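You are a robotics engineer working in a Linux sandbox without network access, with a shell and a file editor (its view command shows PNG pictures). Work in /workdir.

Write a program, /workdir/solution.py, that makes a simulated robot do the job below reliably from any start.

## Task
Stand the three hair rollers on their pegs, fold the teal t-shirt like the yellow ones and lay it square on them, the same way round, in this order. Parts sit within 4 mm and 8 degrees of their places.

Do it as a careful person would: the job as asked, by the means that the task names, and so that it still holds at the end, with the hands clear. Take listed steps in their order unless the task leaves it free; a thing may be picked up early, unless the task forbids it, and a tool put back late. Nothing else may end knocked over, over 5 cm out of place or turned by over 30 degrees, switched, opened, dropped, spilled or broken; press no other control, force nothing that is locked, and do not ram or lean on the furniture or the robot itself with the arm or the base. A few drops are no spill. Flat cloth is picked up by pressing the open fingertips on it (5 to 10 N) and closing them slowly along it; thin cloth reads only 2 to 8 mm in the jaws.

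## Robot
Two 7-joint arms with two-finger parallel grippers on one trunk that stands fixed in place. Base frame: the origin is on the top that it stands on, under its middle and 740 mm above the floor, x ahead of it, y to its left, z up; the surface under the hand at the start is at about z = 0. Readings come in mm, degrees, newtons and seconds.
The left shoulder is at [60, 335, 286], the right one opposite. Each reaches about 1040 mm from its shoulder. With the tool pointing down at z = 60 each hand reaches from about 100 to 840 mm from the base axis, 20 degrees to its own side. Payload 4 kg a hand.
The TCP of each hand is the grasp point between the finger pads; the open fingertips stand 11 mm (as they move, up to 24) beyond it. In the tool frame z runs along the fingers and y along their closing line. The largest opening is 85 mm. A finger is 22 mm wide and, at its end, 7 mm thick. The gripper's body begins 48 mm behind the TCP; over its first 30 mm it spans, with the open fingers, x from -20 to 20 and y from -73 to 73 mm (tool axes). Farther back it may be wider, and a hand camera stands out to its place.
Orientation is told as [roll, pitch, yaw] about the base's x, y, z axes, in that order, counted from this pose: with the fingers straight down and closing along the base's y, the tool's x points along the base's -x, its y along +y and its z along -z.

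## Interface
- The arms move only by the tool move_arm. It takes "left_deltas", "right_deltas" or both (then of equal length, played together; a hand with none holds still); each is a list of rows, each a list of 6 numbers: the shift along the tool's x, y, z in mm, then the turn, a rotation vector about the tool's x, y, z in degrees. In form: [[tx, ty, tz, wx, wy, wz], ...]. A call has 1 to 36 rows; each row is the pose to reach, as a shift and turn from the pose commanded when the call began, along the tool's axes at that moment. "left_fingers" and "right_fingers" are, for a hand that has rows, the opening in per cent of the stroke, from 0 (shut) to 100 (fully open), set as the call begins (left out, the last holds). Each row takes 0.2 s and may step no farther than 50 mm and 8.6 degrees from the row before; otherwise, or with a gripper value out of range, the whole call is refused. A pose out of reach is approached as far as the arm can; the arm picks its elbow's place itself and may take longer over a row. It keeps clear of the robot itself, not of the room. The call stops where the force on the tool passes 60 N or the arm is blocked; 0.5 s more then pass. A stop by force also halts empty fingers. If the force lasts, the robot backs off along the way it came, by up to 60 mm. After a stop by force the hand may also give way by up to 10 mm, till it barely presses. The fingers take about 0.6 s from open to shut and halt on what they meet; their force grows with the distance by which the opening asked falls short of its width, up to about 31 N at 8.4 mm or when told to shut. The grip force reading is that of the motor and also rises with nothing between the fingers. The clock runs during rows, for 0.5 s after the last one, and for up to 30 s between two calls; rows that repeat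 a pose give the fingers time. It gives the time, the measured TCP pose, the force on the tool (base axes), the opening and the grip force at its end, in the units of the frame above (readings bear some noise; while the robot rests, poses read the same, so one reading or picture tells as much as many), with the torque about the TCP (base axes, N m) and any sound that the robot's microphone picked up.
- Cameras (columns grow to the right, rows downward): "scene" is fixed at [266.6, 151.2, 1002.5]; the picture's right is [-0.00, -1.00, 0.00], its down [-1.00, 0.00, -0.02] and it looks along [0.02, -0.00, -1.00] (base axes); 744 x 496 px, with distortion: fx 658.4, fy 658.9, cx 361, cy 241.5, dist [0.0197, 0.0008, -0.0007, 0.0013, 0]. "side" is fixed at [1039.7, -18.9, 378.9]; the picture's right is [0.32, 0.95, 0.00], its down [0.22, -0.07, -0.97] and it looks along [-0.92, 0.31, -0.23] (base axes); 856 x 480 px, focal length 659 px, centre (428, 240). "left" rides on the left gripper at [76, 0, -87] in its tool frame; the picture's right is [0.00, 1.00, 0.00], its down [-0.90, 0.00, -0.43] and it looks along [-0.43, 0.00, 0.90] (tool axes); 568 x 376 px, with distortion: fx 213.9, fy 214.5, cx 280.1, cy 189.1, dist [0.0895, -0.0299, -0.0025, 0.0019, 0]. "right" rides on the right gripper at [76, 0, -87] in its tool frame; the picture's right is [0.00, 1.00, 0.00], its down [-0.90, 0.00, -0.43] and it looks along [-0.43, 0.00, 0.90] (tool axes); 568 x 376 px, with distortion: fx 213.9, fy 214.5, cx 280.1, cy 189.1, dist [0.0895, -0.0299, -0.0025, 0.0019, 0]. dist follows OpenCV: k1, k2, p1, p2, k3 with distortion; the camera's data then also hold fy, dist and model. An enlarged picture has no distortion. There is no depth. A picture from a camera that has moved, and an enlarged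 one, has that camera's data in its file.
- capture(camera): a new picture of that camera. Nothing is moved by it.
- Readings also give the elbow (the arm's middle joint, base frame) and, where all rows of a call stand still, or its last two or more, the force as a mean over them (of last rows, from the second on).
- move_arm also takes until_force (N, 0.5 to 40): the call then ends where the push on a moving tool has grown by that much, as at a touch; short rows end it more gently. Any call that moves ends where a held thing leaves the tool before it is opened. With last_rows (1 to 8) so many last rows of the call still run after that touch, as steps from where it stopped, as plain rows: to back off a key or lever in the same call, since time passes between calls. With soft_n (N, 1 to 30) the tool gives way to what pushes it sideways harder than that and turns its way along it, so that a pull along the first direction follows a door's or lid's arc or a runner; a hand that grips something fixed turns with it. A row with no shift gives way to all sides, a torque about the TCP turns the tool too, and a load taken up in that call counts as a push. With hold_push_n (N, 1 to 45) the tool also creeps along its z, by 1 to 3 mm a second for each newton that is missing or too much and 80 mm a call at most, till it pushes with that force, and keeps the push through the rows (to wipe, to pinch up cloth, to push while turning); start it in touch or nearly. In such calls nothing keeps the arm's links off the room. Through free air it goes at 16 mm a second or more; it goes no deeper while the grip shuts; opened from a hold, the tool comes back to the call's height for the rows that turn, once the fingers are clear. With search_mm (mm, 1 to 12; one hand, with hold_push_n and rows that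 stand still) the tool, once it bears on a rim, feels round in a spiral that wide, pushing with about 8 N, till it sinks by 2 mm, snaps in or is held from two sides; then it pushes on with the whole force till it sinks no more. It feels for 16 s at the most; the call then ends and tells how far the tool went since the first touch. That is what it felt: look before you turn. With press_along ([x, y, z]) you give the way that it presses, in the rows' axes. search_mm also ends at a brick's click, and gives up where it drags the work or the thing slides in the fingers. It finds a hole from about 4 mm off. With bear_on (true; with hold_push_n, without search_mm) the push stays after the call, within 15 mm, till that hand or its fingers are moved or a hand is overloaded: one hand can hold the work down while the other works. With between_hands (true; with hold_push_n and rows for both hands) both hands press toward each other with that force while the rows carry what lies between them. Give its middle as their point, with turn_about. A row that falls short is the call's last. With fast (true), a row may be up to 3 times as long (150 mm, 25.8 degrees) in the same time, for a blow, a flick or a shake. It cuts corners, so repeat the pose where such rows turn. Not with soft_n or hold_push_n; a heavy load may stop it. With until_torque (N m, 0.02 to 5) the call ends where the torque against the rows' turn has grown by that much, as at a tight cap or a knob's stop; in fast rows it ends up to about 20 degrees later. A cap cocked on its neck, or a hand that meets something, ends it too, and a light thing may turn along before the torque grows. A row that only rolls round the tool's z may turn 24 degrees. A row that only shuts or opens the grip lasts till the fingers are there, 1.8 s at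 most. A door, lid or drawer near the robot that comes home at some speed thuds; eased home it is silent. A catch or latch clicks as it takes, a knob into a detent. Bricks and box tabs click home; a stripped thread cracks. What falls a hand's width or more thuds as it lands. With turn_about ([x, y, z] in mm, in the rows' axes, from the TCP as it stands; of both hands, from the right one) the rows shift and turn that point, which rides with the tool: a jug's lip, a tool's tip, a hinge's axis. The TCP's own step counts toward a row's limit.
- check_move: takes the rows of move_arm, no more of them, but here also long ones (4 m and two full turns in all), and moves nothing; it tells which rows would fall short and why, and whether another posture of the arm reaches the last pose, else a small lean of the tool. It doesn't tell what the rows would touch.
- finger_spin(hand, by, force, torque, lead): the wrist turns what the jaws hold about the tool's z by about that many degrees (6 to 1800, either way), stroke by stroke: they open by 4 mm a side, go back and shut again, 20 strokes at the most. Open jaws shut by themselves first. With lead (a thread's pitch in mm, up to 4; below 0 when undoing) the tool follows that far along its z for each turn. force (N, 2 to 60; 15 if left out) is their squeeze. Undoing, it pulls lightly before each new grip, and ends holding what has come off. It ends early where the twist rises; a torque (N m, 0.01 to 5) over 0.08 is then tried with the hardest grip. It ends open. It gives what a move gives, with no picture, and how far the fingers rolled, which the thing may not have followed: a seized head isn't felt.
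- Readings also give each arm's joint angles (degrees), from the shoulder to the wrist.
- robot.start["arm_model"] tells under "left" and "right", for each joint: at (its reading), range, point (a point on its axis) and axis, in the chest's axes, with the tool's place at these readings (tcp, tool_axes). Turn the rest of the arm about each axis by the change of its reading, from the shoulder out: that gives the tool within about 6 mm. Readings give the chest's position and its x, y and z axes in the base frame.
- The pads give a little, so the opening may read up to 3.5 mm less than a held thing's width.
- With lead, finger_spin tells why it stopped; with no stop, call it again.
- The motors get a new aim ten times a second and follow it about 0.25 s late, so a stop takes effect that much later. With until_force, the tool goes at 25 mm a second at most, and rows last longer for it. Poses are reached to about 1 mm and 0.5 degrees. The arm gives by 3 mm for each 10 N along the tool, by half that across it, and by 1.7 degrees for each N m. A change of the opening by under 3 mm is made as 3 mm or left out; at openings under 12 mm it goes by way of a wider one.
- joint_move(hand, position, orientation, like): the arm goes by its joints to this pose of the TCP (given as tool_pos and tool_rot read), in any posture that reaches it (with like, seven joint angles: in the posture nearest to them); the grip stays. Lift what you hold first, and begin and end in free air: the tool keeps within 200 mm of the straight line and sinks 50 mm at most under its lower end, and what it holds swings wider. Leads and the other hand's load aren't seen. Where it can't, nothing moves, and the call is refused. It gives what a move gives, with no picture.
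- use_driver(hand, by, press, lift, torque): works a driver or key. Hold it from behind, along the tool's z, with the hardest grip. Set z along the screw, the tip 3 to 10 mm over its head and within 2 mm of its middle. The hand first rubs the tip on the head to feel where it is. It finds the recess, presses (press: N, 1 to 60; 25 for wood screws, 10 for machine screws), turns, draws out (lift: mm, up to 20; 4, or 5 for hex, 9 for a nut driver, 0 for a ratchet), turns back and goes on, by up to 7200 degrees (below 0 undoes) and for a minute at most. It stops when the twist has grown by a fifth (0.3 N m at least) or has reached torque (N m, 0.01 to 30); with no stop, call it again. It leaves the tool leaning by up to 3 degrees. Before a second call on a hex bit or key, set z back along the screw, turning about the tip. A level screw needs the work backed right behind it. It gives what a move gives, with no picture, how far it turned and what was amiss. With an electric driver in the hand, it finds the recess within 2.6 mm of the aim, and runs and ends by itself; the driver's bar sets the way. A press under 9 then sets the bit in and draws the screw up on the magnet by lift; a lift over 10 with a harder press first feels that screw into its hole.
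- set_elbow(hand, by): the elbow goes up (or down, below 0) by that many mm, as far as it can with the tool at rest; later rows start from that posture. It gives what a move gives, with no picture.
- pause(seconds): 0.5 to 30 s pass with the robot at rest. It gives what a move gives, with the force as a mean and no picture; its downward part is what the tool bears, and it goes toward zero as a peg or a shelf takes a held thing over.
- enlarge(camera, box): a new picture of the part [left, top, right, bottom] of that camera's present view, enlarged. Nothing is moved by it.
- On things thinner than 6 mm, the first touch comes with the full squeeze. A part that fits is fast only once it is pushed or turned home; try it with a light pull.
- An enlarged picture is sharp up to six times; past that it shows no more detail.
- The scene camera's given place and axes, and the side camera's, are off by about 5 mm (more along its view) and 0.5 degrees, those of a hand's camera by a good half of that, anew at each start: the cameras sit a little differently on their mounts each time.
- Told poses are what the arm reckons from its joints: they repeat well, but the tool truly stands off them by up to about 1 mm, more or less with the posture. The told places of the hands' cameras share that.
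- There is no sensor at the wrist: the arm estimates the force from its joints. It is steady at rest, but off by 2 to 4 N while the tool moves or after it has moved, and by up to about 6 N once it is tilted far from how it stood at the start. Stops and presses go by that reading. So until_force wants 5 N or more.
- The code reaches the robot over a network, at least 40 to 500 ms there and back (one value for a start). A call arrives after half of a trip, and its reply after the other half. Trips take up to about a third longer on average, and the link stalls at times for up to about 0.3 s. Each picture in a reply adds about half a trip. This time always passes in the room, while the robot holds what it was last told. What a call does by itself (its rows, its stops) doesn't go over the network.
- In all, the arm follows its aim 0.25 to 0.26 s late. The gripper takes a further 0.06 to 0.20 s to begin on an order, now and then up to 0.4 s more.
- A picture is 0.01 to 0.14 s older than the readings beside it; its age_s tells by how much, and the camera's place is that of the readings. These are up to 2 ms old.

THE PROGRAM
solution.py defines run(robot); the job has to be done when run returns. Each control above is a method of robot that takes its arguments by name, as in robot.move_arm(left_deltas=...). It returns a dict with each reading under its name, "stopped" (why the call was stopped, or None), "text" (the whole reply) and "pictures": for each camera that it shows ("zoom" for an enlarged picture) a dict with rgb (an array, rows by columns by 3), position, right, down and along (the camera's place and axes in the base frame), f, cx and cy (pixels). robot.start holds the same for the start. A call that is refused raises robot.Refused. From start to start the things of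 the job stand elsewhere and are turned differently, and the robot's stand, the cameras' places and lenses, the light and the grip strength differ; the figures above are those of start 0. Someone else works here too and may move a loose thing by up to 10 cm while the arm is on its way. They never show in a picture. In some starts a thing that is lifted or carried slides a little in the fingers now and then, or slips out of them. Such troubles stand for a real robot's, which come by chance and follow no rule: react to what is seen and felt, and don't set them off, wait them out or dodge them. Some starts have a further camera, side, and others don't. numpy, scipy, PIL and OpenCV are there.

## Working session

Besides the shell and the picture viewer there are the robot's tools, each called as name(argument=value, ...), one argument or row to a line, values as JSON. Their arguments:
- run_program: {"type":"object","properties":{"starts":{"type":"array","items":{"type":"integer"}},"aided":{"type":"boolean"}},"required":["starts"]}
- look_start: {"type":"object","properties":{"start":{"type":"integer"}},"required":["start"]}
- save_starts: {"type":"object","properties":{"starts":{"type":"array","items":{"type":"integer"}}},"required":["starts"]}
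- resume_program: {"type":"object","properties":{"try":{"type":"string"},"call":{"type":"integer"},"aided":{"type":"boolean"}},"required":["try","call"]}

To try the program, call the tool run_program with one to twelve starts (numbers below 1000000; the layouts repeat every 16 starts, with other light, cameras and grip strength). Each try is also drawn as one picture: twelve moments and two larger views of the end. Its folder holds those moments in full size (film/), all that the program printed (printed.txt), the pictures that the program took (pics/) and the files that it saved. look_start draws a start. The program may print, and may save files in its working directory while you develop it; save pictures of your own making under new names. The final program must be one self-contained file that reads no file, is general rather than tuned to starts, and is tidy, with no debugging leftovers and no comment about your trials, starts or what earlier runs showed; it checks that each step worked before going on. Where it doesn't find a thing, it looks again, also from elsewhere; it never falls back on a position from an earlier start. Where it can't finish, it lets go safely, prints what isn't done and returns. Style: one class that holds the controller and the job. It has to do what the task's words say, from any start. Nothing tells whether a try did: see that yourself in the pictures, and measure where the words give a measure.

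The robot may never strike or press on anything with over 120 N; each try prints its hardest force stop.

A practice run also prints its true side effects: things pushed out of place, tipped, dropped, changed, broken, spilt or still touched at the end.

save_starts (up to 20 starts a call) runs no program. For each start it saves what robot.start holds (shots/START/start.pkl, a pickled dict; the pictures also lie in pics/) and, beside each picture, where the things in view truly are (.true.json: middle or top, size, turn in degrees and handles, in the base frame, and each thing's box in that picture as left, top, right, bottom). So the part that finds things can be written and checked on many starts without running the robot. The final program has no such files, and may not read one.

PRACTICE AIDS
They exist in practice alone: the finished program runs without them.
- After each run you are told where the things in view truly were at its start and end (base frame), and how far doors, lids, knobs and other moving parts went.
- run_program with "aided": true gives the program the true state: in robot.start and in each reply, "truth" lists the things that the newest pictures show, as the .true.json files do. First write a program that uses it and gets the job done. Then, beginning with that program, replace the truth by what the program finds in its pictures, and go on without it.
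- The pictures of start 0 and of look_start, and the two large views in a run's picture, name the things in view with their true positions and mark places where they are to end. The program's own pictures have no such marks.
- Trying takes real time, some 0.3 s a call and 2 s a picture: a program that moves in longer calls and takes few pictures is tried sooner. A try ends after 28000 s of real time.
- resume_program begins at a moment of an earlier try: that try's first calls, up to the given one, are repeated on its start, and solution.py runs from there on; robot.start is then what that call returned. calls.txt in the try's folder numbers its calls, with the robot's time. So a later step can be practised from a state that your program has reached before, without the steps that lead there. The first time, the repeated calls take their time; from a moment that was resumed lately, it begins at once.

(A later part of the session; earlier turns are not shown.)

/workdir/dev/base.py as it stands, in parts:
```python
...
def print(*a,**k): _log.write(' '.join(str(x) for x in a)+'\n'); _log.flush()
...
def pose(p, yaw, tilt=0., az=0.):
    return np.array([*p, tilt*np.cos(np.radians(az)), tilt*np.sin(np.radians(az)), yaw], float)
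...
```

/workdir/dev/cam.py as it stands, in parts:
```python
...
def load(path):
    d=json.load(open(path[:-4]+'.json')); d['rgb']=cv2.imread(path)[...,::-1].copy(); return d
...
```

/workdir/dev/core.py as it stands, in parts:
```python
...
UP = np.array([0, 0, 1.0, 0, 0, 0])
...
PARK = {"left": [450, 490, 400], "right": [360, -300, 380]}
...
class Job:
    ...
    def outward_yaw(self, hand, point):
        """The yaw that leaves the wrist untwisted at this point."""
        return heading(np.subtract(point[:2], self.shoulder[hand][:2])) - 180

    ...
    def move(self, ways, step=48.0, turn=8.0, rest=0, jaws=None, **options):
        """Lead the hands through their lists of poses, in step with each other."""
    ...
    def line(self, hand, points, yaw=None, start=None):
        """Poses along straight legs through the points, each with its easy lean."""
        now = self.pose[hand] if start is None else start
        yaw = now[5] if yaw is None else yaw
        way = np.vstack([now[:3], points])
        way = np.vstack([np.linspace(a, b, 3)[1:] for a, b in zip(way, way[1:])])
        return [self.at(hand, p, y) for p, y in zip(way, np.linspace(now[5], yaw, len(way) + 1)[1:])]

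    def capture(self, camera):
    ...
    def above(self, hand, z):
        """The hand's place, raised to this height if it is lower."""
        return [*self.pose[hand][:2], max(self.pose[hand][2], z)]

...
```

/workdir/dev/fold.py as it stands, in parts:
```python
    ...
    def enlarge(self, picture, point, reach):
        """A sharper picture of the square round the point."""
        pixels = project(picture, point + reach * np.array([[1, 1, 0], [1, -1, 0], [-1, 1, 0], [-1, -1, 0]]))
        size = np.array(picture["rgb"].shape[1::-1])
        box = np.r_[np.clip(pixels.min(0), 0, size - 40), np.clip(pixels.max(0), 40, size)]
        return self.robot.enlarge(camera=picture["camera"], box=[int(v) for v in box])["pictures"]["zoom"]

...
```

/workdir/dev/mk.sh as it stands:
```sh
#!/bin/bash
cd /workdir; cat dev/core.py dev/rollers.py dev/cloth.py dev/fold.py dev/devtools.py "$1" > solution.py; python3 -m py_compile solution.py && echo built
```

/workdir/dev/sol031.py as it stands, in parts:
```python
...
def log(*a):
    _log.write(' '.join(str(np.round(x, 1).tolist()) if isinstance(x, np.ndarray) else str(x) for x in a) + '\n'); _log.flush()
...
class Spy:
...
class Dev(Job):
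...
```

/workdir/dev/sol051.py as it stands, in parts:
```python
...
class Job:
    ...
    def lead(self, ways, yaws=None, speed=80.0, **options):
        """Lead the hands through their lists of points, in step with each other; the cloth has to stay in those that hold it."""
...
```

View /tmp/a.png

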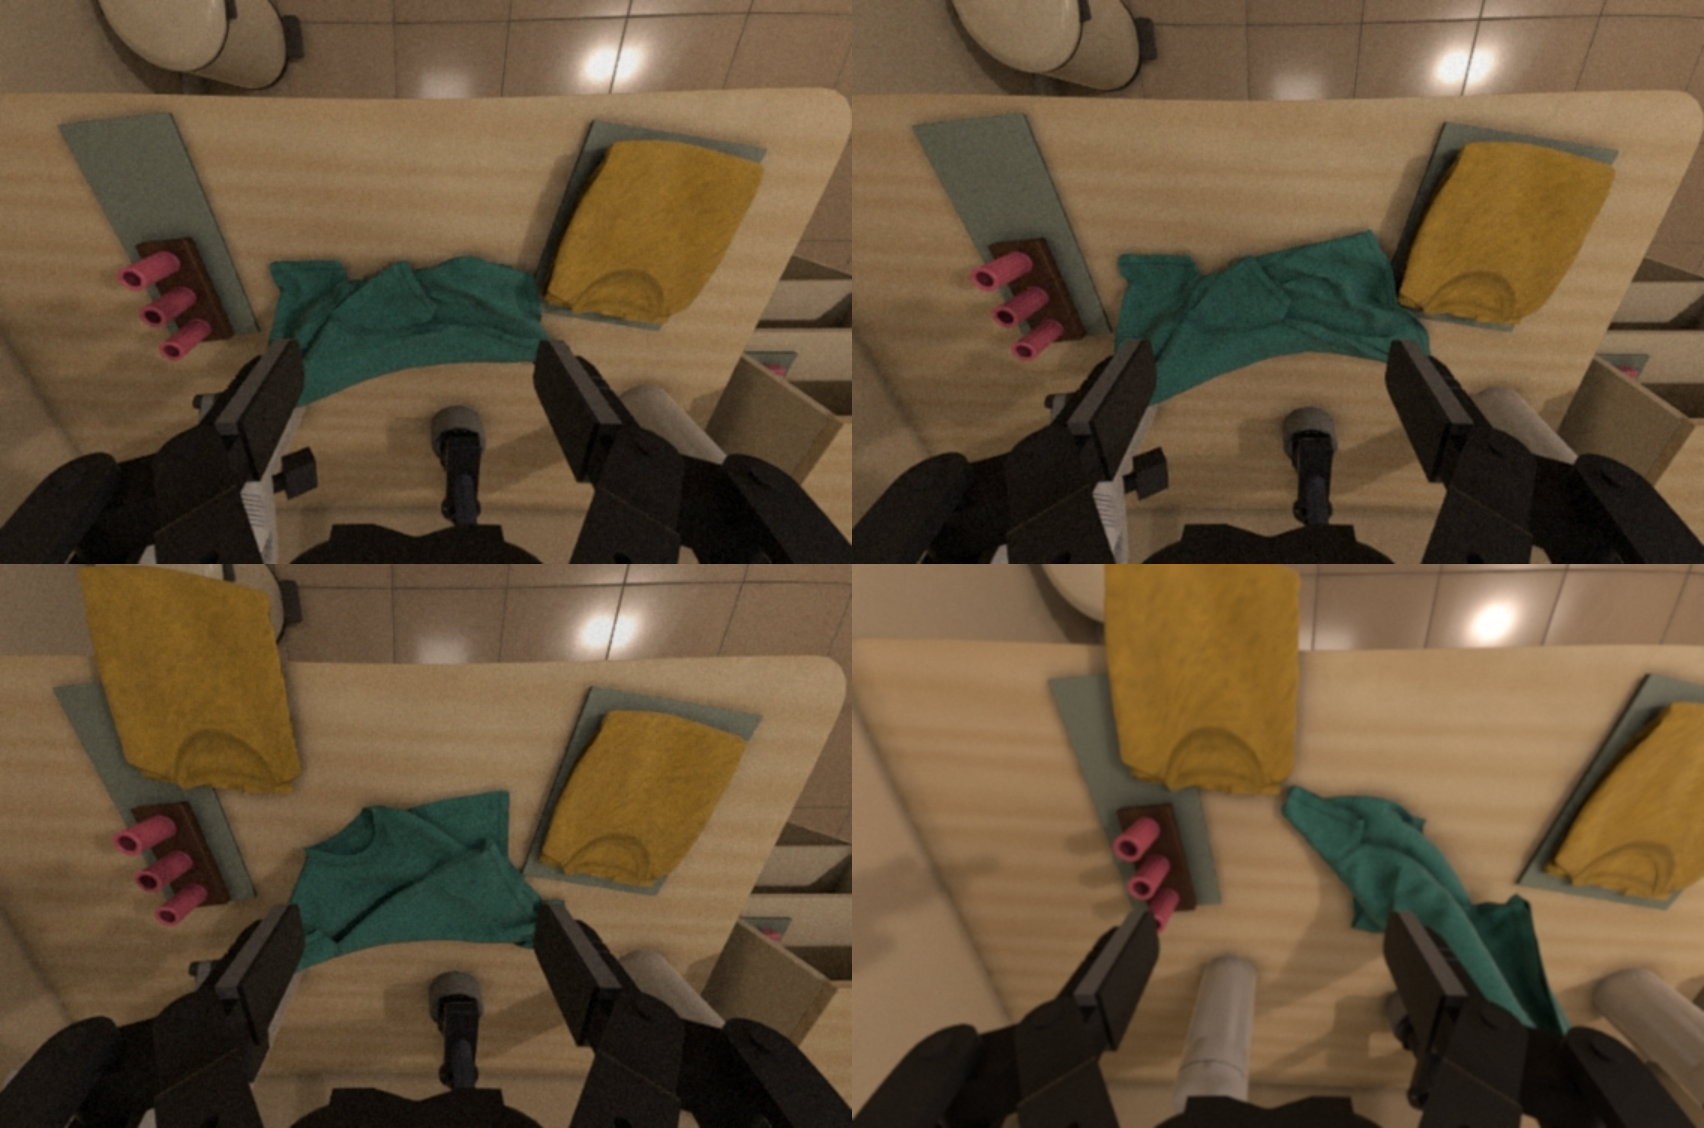

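```bash
cd /workdir && ls runs/052_start10/film; sed -n 200,212p runs/052_start10/calls.txt; grep -l "thud" runs/*/log.txt | wc -l; grep -H "thud" runs/0[345]*/log.txt | cut -c1-170 | head -40; ls runs | wc -l
```

```text
00_0s.png
01_35s.png
02_61s.png
03_100s.png
04_130s.png
05_178s.png
06_226s.png
07_296s.png
08_351s.png
09_460s.png
10_530s.png
11_602s.png
200 400.7 s move_arm
201 401.9 s move_arm
202 404.5 s move_arm
203 404.6 s capture
204 406.9 s move_arm
205 407.9 s move_arm
206 409.1 s move_arm
207 411.1 s move_arm
208 414.9 s move_arm
209 417.6 s move_arm
210 422.1 s move_arm
211 422.2 s capture
212 424.8 s move_arm
2
runs/052_start10/log.txt:#209 move n=7 t=417.6 dt=2.7 real=19 R 491,279,666 F-2,-4,1 w3.2 E225,-207 J39,30,-43,38,36,54,-13  heard: thud
241
```

```bash
cd /workdir && cat > dev/x16.py <<'E'

def run(robot):
    import pickle
    class P:
        pass
    st = dict(pickle.load(open('/workdir/shots/10/start.pkl', 'rb')))
    st.update({k: v for k, v in robot.start.items() if k != 'arm_model'})
    spy = Spy(robot); spy.start = st
    j = Dev(spy)
    log(j.pose)
    def pics():
        for c in ('right', 'side', 'scene'):
            j.capture(c)
        j.robot.enlarge(camera='side', box=[120, 60, 520, 360])
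    pics()
    way = j.line('right', [j.above('right', 250), [490, 280, 670]], j.outward_yaw('right', [490, 280]))
    j.move({'right': way[0]}, step=80, turn=16)
    pics()
    j.move({'right': way[1]}, step=80, turn=16)
    pics()
E
ls shots | tr '\n' ' '; dev/mk.sh dev/x16.py
```

```text
0 1 10 11 12 13 14 15 2 3 4 5 6 7 8 9 built
```

resume_program(
  try="052_start10",
  call=207,
)

```text
start 10: the program ran to its end; ended at 415 s after 14 calls; force stops 0; side effects: wrap tee is still touched; picture: runs/053_start10/film.png
truly, at the start (base frame, mm): roller stand middle [295.0, 416.0, 39.0], turned 97.0 degrees; hair roller middle [422.0, 395.0, 39.0], turned 97.0 degrees; hair roller middle [447.0, 469.0, 39.0], turned 97.0 degrees; hair roller middle [496.0, 417.0, 39.0], turned 97.0 degrees; teal t-shirt middle [335.0, 81.0, 35.0], its own corners (two of the hem, then the upper outer ends) [[360.0, 21.0, 1.0], [313.0, 72.0, 1.0], [347.0, 187.0, 2.0], [375.0, 105.0, 1.0]], the middle of its top edge [356.0, 96.0, 78.0], 17% lying open; roller board middle [367.0, 424.0, 4.0], turned 97.0 degrees; folded yellow t-shirt middle [379.0, -227.0, 39.0], turned 81.0 degrees; folded yellow t-shirt middle [369.0, -222.0, 18.0], turned 78.0 degrees; linen board middle [373.0, -228.0, 4.0], turned 80.0 degrees
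truly, at the end (base frame, mm): roller stand middle [295.0, 416.0, 39.0], turned 97.0 degrees; hair roller middle [242.0, 410.0, 59.0], turned 129.0 degrees; hair roller middle [296.0, 416.0, 59.0], turned 97.0 degrees; hair roller middle [349.0, 422.0, 59.0], turned 103.0 degrees; teal t-shirt middle [306.0, 13.0, 54.0], its own corners (two of the hem, then the upper outer ends) [[256.0, -157.0, 14.0], [372.0, -72.0, 224.0], [433.0, 167.0, 9.0], [379.0, 32.0, 98.0]], the middle of its top edge [220.0, 198.0, 13.0], 33% lying open; folded yellow t-shirt middle [379.0, -227.0, 39.0], turned 81.0 degrees; folded yellow t-shirt middle [369.0, -222.0, 18.0], turned 78.0 degrees; roller board middle [367.0, 424.0, 4.0], turned 97.0 degrees; linen board middle [373.0, -228.0, 4.0], turned 80.0 degrees
```

```bash
cd /workdir && cat > dev/x16.py <<'E'

def run(robot):
    import pickle
    st = dict(pickle.load(open('/workdir/shots/10/start.pkl', 'rb')))
    st.update({k: v for k, v in robot.start.items() if k != 'arm_model'})
    spy = Spy(robot); spy.start = st
    j = Dev(spy)
    log(j.pose)
    def pics():
        for c in ('right', 'left', 'side', 'scene'):
            j.capture(c)
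    j.holding = {'right'}
    start = np.array([490.0, 280.0])
    j.lead({'right': [j.above('right', 250), [*start, 670]], 'left': [j.above('left', 330), PARK['left']]}, {'right': j.outward_yaw('right', start), 'left': -180}, jaws={'left': 85})
    pics()
E
dev/mk.sh dev/x16.py; cat runs/053_start10/log.txt | cut -c1-200; python3 - <<'E'
import cv2,numpy as np,glob
fs=sorted(glob.glob('/workdir/runs/053_start10/pics/*.png')); print(fs)
fs=[f for f in fs if '000_' not in f and 'zoom' not in f]
ims=[cv2.resize(cv2.imread(f),(640,400)) for f in fs]
cv2.imwrite('/tmp/a.png',np.vstack([np.hstack(ims[i:i+3]) for i in range(0,9,3)]))
E
```

```text
built
{'left': array([ 223.1       ,  264.2       ,  190.        ,  -16.41858808,
          7.15646934, -269.14665826]), 'right': array([ 3.71500000e+02, -7.21000000e+01,  2.72000000e+01,  1.65500710e-01,
       -4.71813579e-01, -2.13801047e+02])}
#1 capture right
#2 capture side
#3 capture scene
#4 enlarge side
#5 move n=2 t=412.9 dt=1.8 real=4 R 371,-73,138 F2,0,-1 w3.5 E259,-280 J16,30,-33,108,21,49,-72 
#6 capture right
#7 capture side
#8 capture scene
#9 enlarge side
#10 move n=2 t=414.6 dt=1.7 real=5 R 371,-73,249 F2,-0,-1 w3.5 E212,-316 J8,22,-43,97,16,67,-45 
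#11 capture right
#12 capture side
#13 capture scene
#14 enlarge side
['/workdir/runs/053_start10/pics/247_right.png', '/workdir/runs/053_start10/pics/248_side.png', '/workdir/runs/053_start10/pics/249_scene.png', '/workdir/runs/053_start10/pics/250_zoom.png', '/workdir/runs/053_start10/pics/252_right.png', '/workdir/runs/053_start10/pics/253_side.png', '/workdir/runs/053_start10/pics/254_scene.png', '/workdir/runs/053_start10/pics/255_zoom.png', '/workdir/runs/053_start10/pics/257_right.png', '/workdir/runs/053_start10/pics/258_side.png', '/workdir/runs/053_start10/pics/259_scene.png', '/workdir/runs/053_start10/pics/260_zoom.png']
```

View /tmp/a.png

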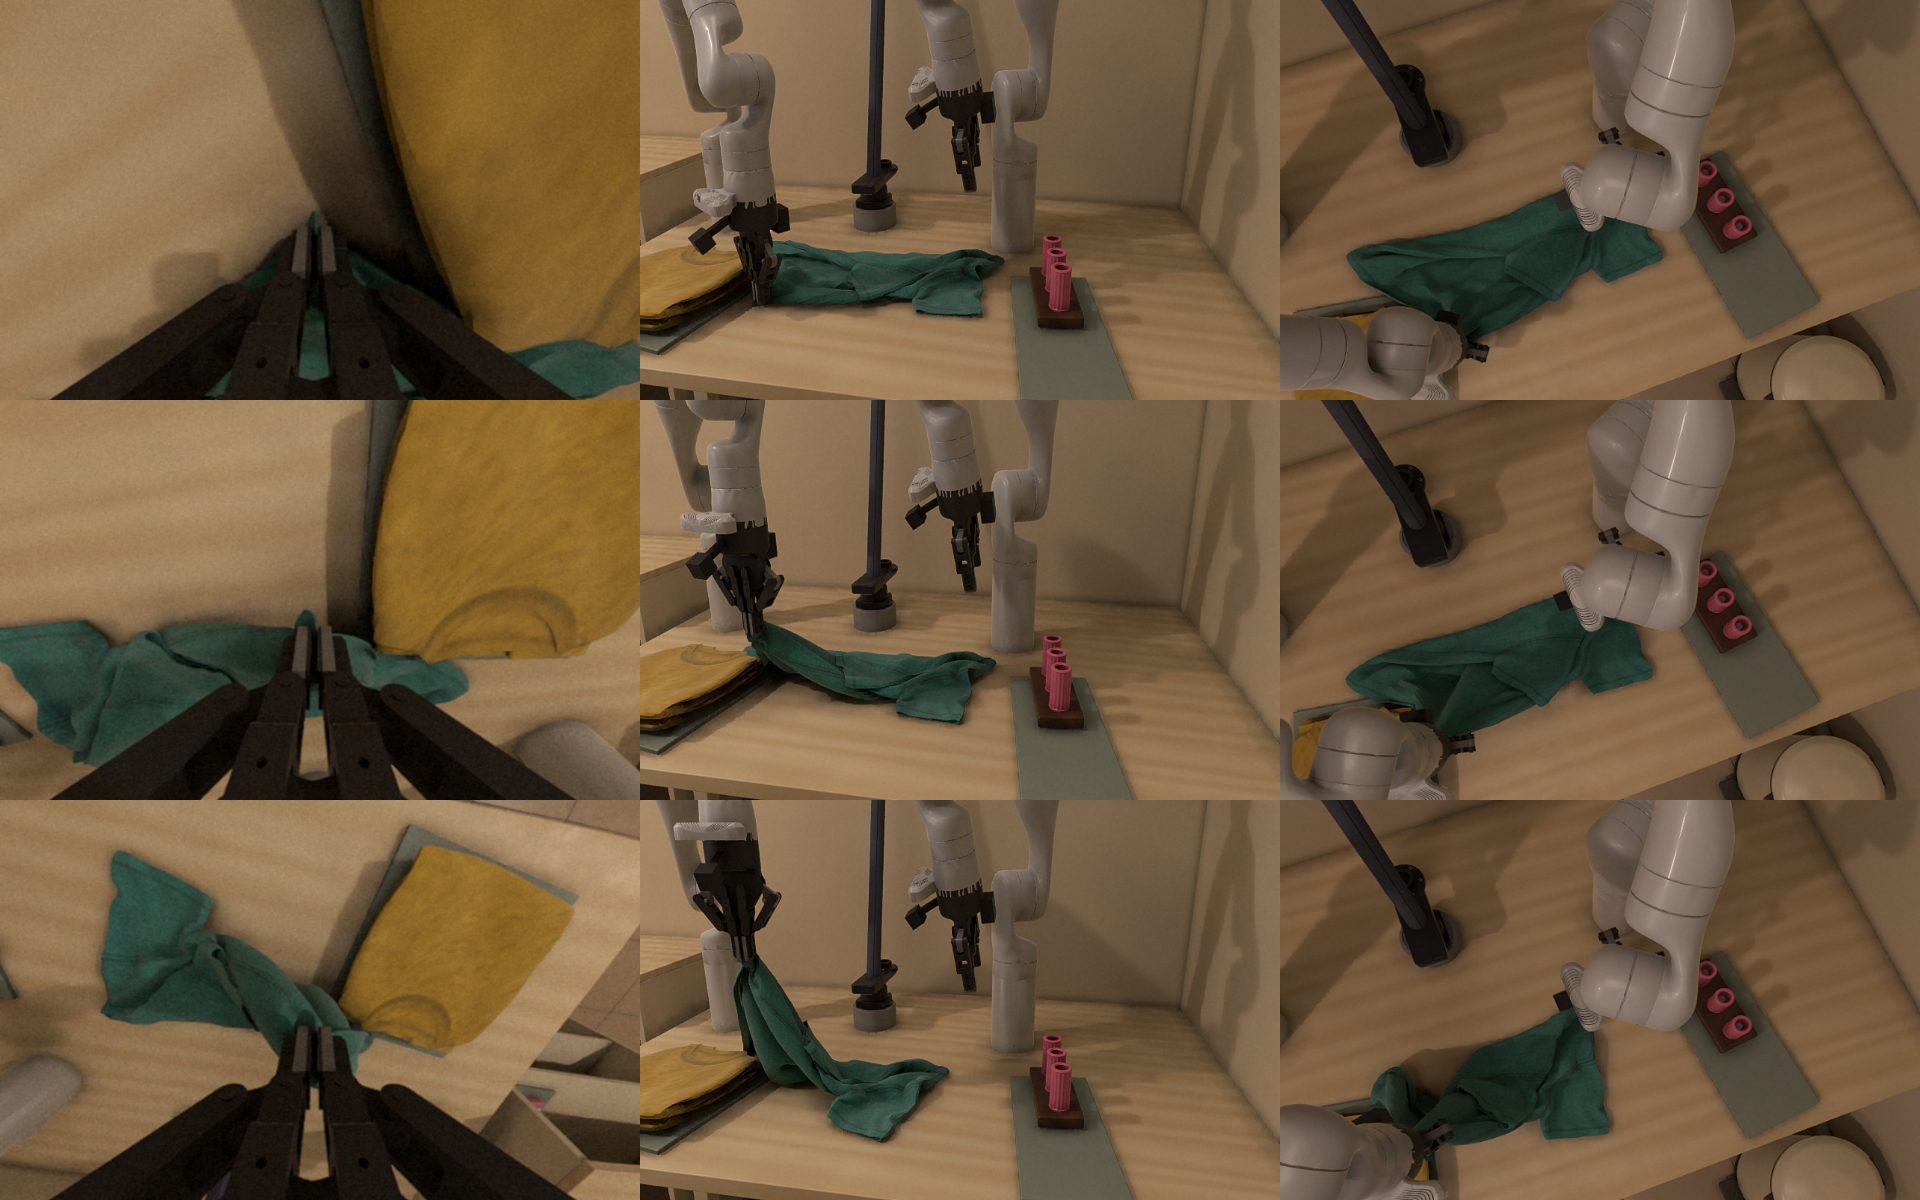

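resume_program(
  try="052_start10",
  call=207,
)

```text
start 10: the program ran to its end; ended at 416 s after 5 calls; force stops 0; side effects: wrap tee is still touched; picture: runs/054_start10/film.png
truly, at the start (base frame, mm): roller stand middle [295.0, 416.0, 39.0], turned 97.0 degrees; hair roller middle [422.0, 395.0, 39.0], turned 97.0 degrees; hair roller middle [447.0, 469.0, 39.0], turned 97.0 degrees; hair roller middle [496.0, 417.0, 39.0], turned 97.0 degrees; teal t-shirt middle [335.0, 81.0, 35.0], its own corners (two of the hem, then the upper outer ends) [[360.0, 21.0, 1.0], [313.0, 72.0, 1.0], [347.0, 187.0, 2.0], [375.0, 105.0, 1.0]], the middle of its top edge [356.0, 96.0, 78.0], 17% lying open; roller board middle [367.0, 424.0, 4.0], turned 97.0 degrees; folded yellow t-shirt middle [379.0, -227.0, 39.0], turned 81.0 degrees; folded yellow t-shirt middle [369.0, -222.0, 18.0], turned 78.0 degrees; linen board middle [373.0, -228.0, 4.0], turned 80.0 degrees
truly, at the end (base frame, mm): roller stand middle [295.0, 416.0, 39.0], turned 97.0 degrees; hair roller middle [242.0, 410.0, 59.0], turned 129.0 degrees; hair roller middle [296.0, 416.0, 59.0], turned 97.0 degrees; hair roller middle [349.0, 422.0, 59.0], turned 103.0 degrees; teal t-shirt middle [493.0, 292.0, 362.0], its own corners (two of the hem, then the upper outer ends) [[564.0, 324.0, 397.0], [504.0, 299.0, 657.0], [493.0, 323.0, 264.0], [520.0, 346.0, 132.0]], the middle of its top edge [455.0, 280.0, 167.0], 11% lying open; roller board middle [367.0, 424.0, 4.0], turned 97.0 degrees
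```

```bash
cd /workdir && cat runs/054_start10/log.txt | cut -c1-200; python3 - <<'E'
import cv2,numpy as np,glob
fs=sorted(glob.glob('/workdir/runs/054_start10/pics/*.png')); print(fs)
ims=[cv2.resize(cv2.imread(f),(856,520)) for f in fs[-4:]]
cv2.imwrite('/tmp/a.png',np.vstack([np.hstack(ims[i:i+2]) for i in range(0,4,2)]))
E
```

```text
{'left': array([ 223.1       ,  264.2       ,  190.        ,  -16.41858808,
          7.15646934, -269.14665826]), 'right': array([ 3.71500000e+02, -7.21000000e+01,  2.72000000e+01,  1.65500710e-01,
       -4.71813579e-01, -2.13801047e+02])}
#1 move n=12 t=415.3 dt=4.2 real=15 L 451,488,401 F1,-1,0 w84.8 E146,415 J-42,17,-29,71,8,94,15 R 491,280,668 F-1,-4,2 w3.2 E227,-207 J38,30,-44,38,36,54,-13 
#2 capture right
#3 capture left
#4 capture side
#5 capture scene
['/workdir/runs/054_start10/pics/249_right.png', '/workdir/runs/054_start10/pics/250_left.png', '/workdir/runs/054_start10/pics/251_side.png', '/workdir/runs/054_start10/pics/252_scene.png']
```

View /tmp/a.png

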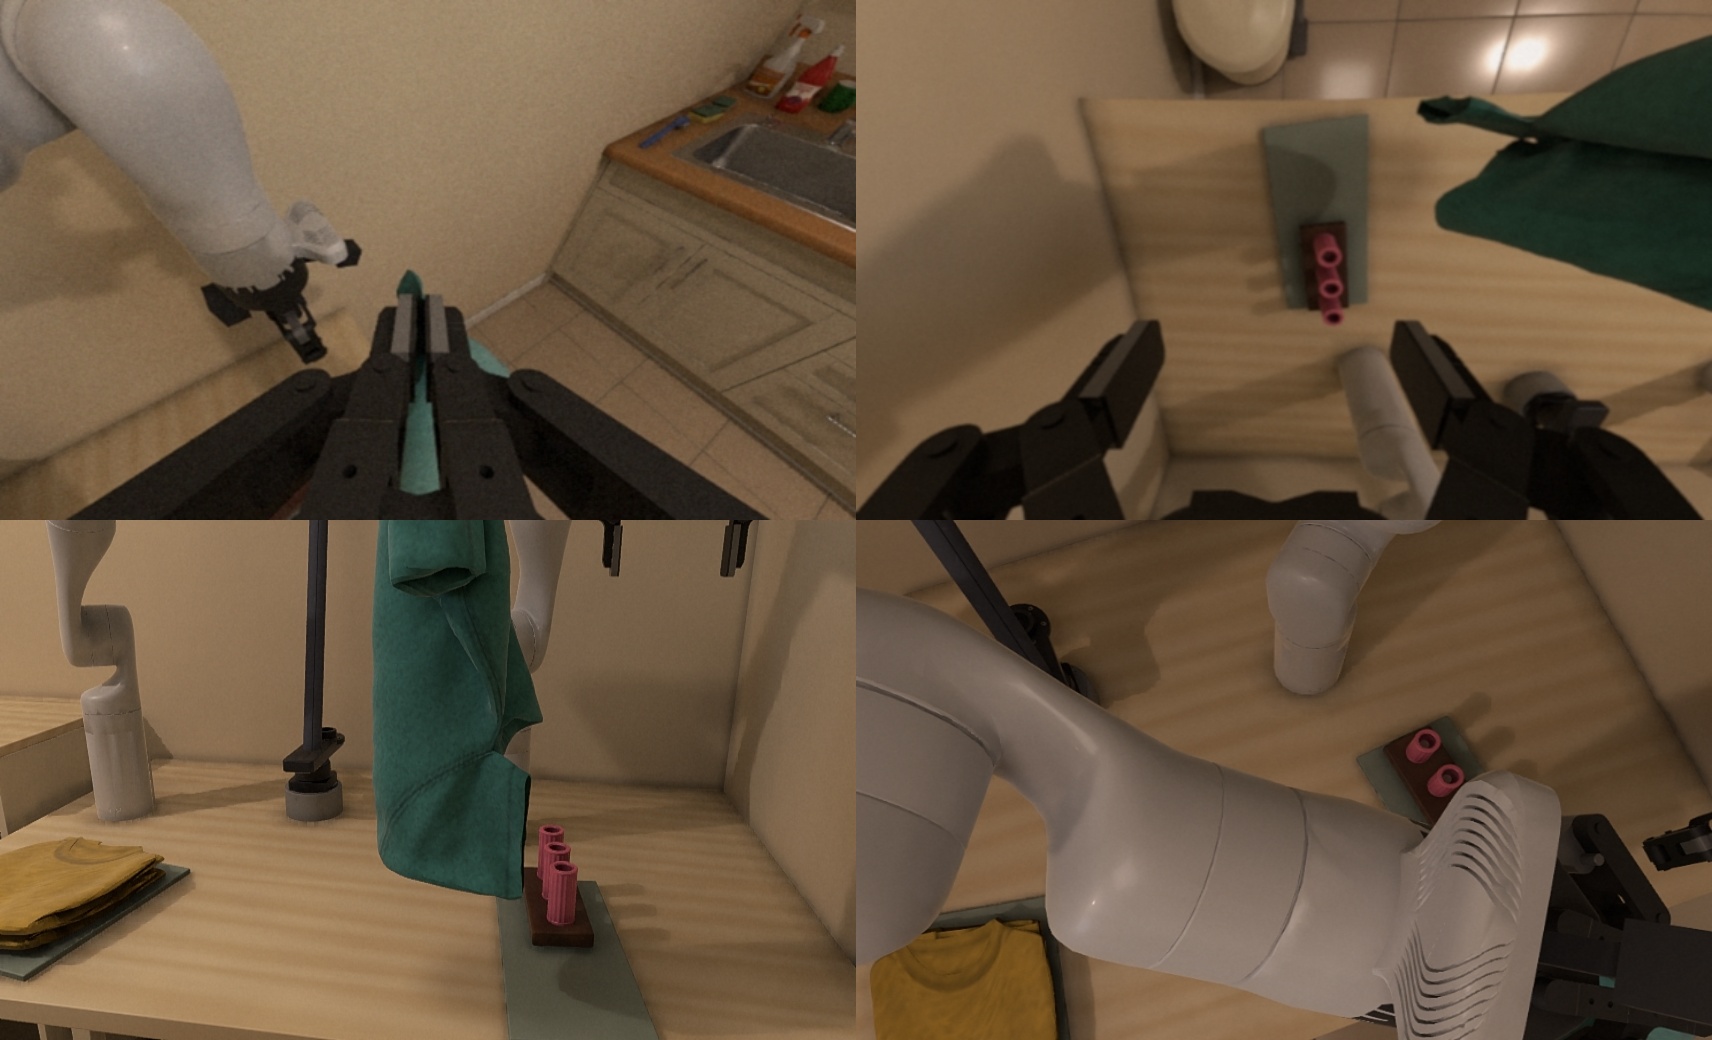

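```bash
cd /workdir && cat > dev/x16.py <<'E'

def run(robot):
    import pickle
    st = dict(pickle.load(open('/workdir/shots/10/start.pkl', 'rb')))
    st.update({k: v for k, v in robot.start.items() if k != 'arm_model'})
    spy = Spy(robot); spy.start = st
    j = Dev(spy)
    j.pose['right'][3:5] = 0
    j.pose['right'][2] = 26.6
    j.holding = {'right'}
    start = np.array([490.0, 280.0])
    j.lead({'right': [j.above('right', 250), [*start, 670]], 'left': [j.above('left', 330), PARK['left']]}, {'right': j.outward_yaw('right', start), 'left': -180}, jaws={'left': 85})
    j.capture('side')
    top = j.pose['right']
    j.move({'right': [top - 70 * UP, top, top, top - 70 * UP, top]}, step=140, turn=25, rest=2)
    j.capture('side')
E
dev/mk.sh dev/x16.py; python3 - <<'E'
import glob,json,numpy as np
for s in range(16):
    out={}
    for f in glob.glob(f'/workdir/shots/{s}/pics/*.true.json'):
        for x in json.load(open(f))['things']:
            if 'yellow' in x['name'] and x['centre'][2]>35 or x['name'] in('roller stand','teal t-shirt'): out[x['name']]=(np.round(x['centre'][:2]).tolist(),round(x.get('yaw',0)))
    print(s,out)
E
```

```text
built
0 {'roller stand': ([284.0, 369.0], 103), 'teal t-shirt': ([335.0, 81.0], 0), 'folded yellow t-shirt': ([375.0, -175.0], 73)}
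1 {'roller stand': ([256.0, 392.0], 95), 'teal t-shirt': ([318.0, 93.0], 0), 'folded yellow t-shirt': ([334.0, -246.0], 99)}
2 {'roller stand': ([238.0, 374.0], 110), 'teal t-shirt': ([318.0, 93.0], 0), 'folded yellow t-shirt': ([380.0, -248.0], 102)}
3 {'roller stand': ([297.0, 423.0], 93), 'teal t-shirt': ([309.0, 119.0], 0), 'folded yellow t-shirt': ([337.0, -259.0], 79)}
4 {'roller stand': ([258.0, 442.0], 93), 'teal t-shirt': ([335.0, 81.0], 0), 'folded yellow t-shirt': ([370.0, -210.0], 107)}
5 {'roller stand': ([241.0, 437.0], 80), 'teal t-shirt': ([309.0, 119.0], 0), 'folded yellow t-shirt': ([323.0, -187.0], 82)}
6 {'roller stand': ([252.0, 426.0], 104), 'teal t-shirt': ([335.0, 81.0], 0), 'folded yellow t-shirt': ([323.0, -186.0], 67)}
7 {'roller stand': ([276.0, 382.0], 98), 'teal t-shirt': ([326.0, 107.0], 0), 'folded yellow t-shirt': ([377.0, -179.0], 108)}
8 {'roller stand': ([241.0, -157.0], -86), 'teal t-shirt': ([174.0, 143.0], 0)}
9 {'roller stand': ([239.0, 382.0], 108), 'teal t-shirt': ([326.0, 107.0], 0), 'folded yellow t-shirt': ([333.0, -184.0], 112)}
10 {'roller stand': ([295.0, 416.0], 97), 'teal t-shirt': ([335.0, 81.0], 0), 'folded yellow t-shirt': ([379.0, -227.0], 81)}
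11 {'roller stand': ([240.0, 382.0], 101), 'teal t-shirt': ([335.0, 81.0], 0), 'folded yellow t-shirt': ([327.0, -210.0], 116)}
12 {'roller stand': ([234.0, 408.0], 110), 'teal t-shirt': ([309.0, 119.0], 0), 'folded yellow t-shirt': ([313.0, -204.0], 99)}
13 {'roller stand': ([292.0, 404.0], 101), 'teal t-shirt': ([326.0, 107.0], 0), 'folded yellow t-shirt': ([329.0, -271.0], 118)}
14 {'roller stand': ([236.0, 394.0], 94), 'teal t-shirt': ([326.0, 107.0], 0), 'folded yellow t-shirt': ([330.0, -197.0], 110)}
15 {'roller stand': ([282.0, 418.0], 88), 'teal t-shirt': ([309.0, 119.0], 0), 'folded yellow t-shirt': ([337.0, -268.0], 118)}
```

resume_program(
  try="052_start10",
  call=207,
)

```text
start 10: the program ran to its end; ended at 418 s after 4 calls; force stops 0; side effects: wrap tee is still touched; picture: runs/055_start10/film.png
truly, at the start (base frame, mm): roller stand middle [295.0, 416.0, 39.0], turned 97.0 degrees; hair roller middle [422.0, 395.0, 39.0], turned 97.0 degrees; hair roller middle [447.0, 469.0, 39.0], turned 97.0 degrees; hair roller middle [496.0, 417.0, 39.0], turned 97.0 degrees; teal t-shirt middle [335.0, 81.0, 35.0], its own corners (two of the hem, then the upper outer ends) [[360.0, 21.0, 1.0], [313.0, 72.0, 1.0], [347.0, 187.0, 2.0], [375.0, 105.0, 1.0]], the middle of its top edge [356.0, 96.0, 78.0], 17% lying open; roller board middle [367.0, 424.0, 4.0], turned 97.0 degrees; folded yellow t-shirt middle [379.0, -227.0, 39.0], turned 81.0 degrees; folded yellow t-shirt middle [369.0, -222.0, 18.0], turned 78.0 degrees; linen board middle [373.0, -228.0, 4.0], turned 80.0 degrees
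truly, at the end (base frame, mm): roller stand middle [295.0, 416.0, 39.0], turned 97.0 degrees; hair roller middle [242.0, 410.0, 59.0], turned 129.0 degrees; hair roller middle [296.0, 416.0, 59.0], turned 97.0 degrees; hair roller middle [349.0, 422.0, 59.0], turned 103.0 degrees; teal t-shirt middle [494.0, 293.0, 358.0], its own corners (two of the hem, then the upper outer ends) [[552.0, 327.0, 390.0], [503.0, 305.0, 655.0], [496.0, 319.0, 260.0], [527.0, 339.0, 128.0]], the middle of its top edge [470.0, 281.0, 165.0], 10% lying open; roller board middle [367.0, 424.0, 4.0], turned 97.0 degrees
```

```bash
cd /workdir && cat runs/055_start10/log.txt | cut -c1-200; python3 - <<'E'
import cv2,numpy as np,glob
fs=sorted(glob.glob('/workdir/runs/055_start10/pics/*.png')); print(fs)
cv2.imwrite('/tmp/a.png',np.hstack([cv2.imread(f) for f in fs[-2:]]))
E
```

```text
#1 move n=12 t=414.8 dt=3.7 real=16 L 451,490,400 F1,-1,0 w84.8 E146,416 J-42,17,-29,71,8,94,15 R 489,285,666 F-1,-4,2 w3.2 E233,-201 J39,31,-48,37,42,55,-15 
#2 capture side
#3 move n=7 t=417.6 dt=2.8 real=8 R 489,286,666 F-2,-4,1 w3.5 E233,-201 J39,32,-47,36,42,56,-15 
#4 capture side
['/workdir/runs/055_start10/pics/249_side.png', '/workdir/runs/055_start10/pics/251_side.png']
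```

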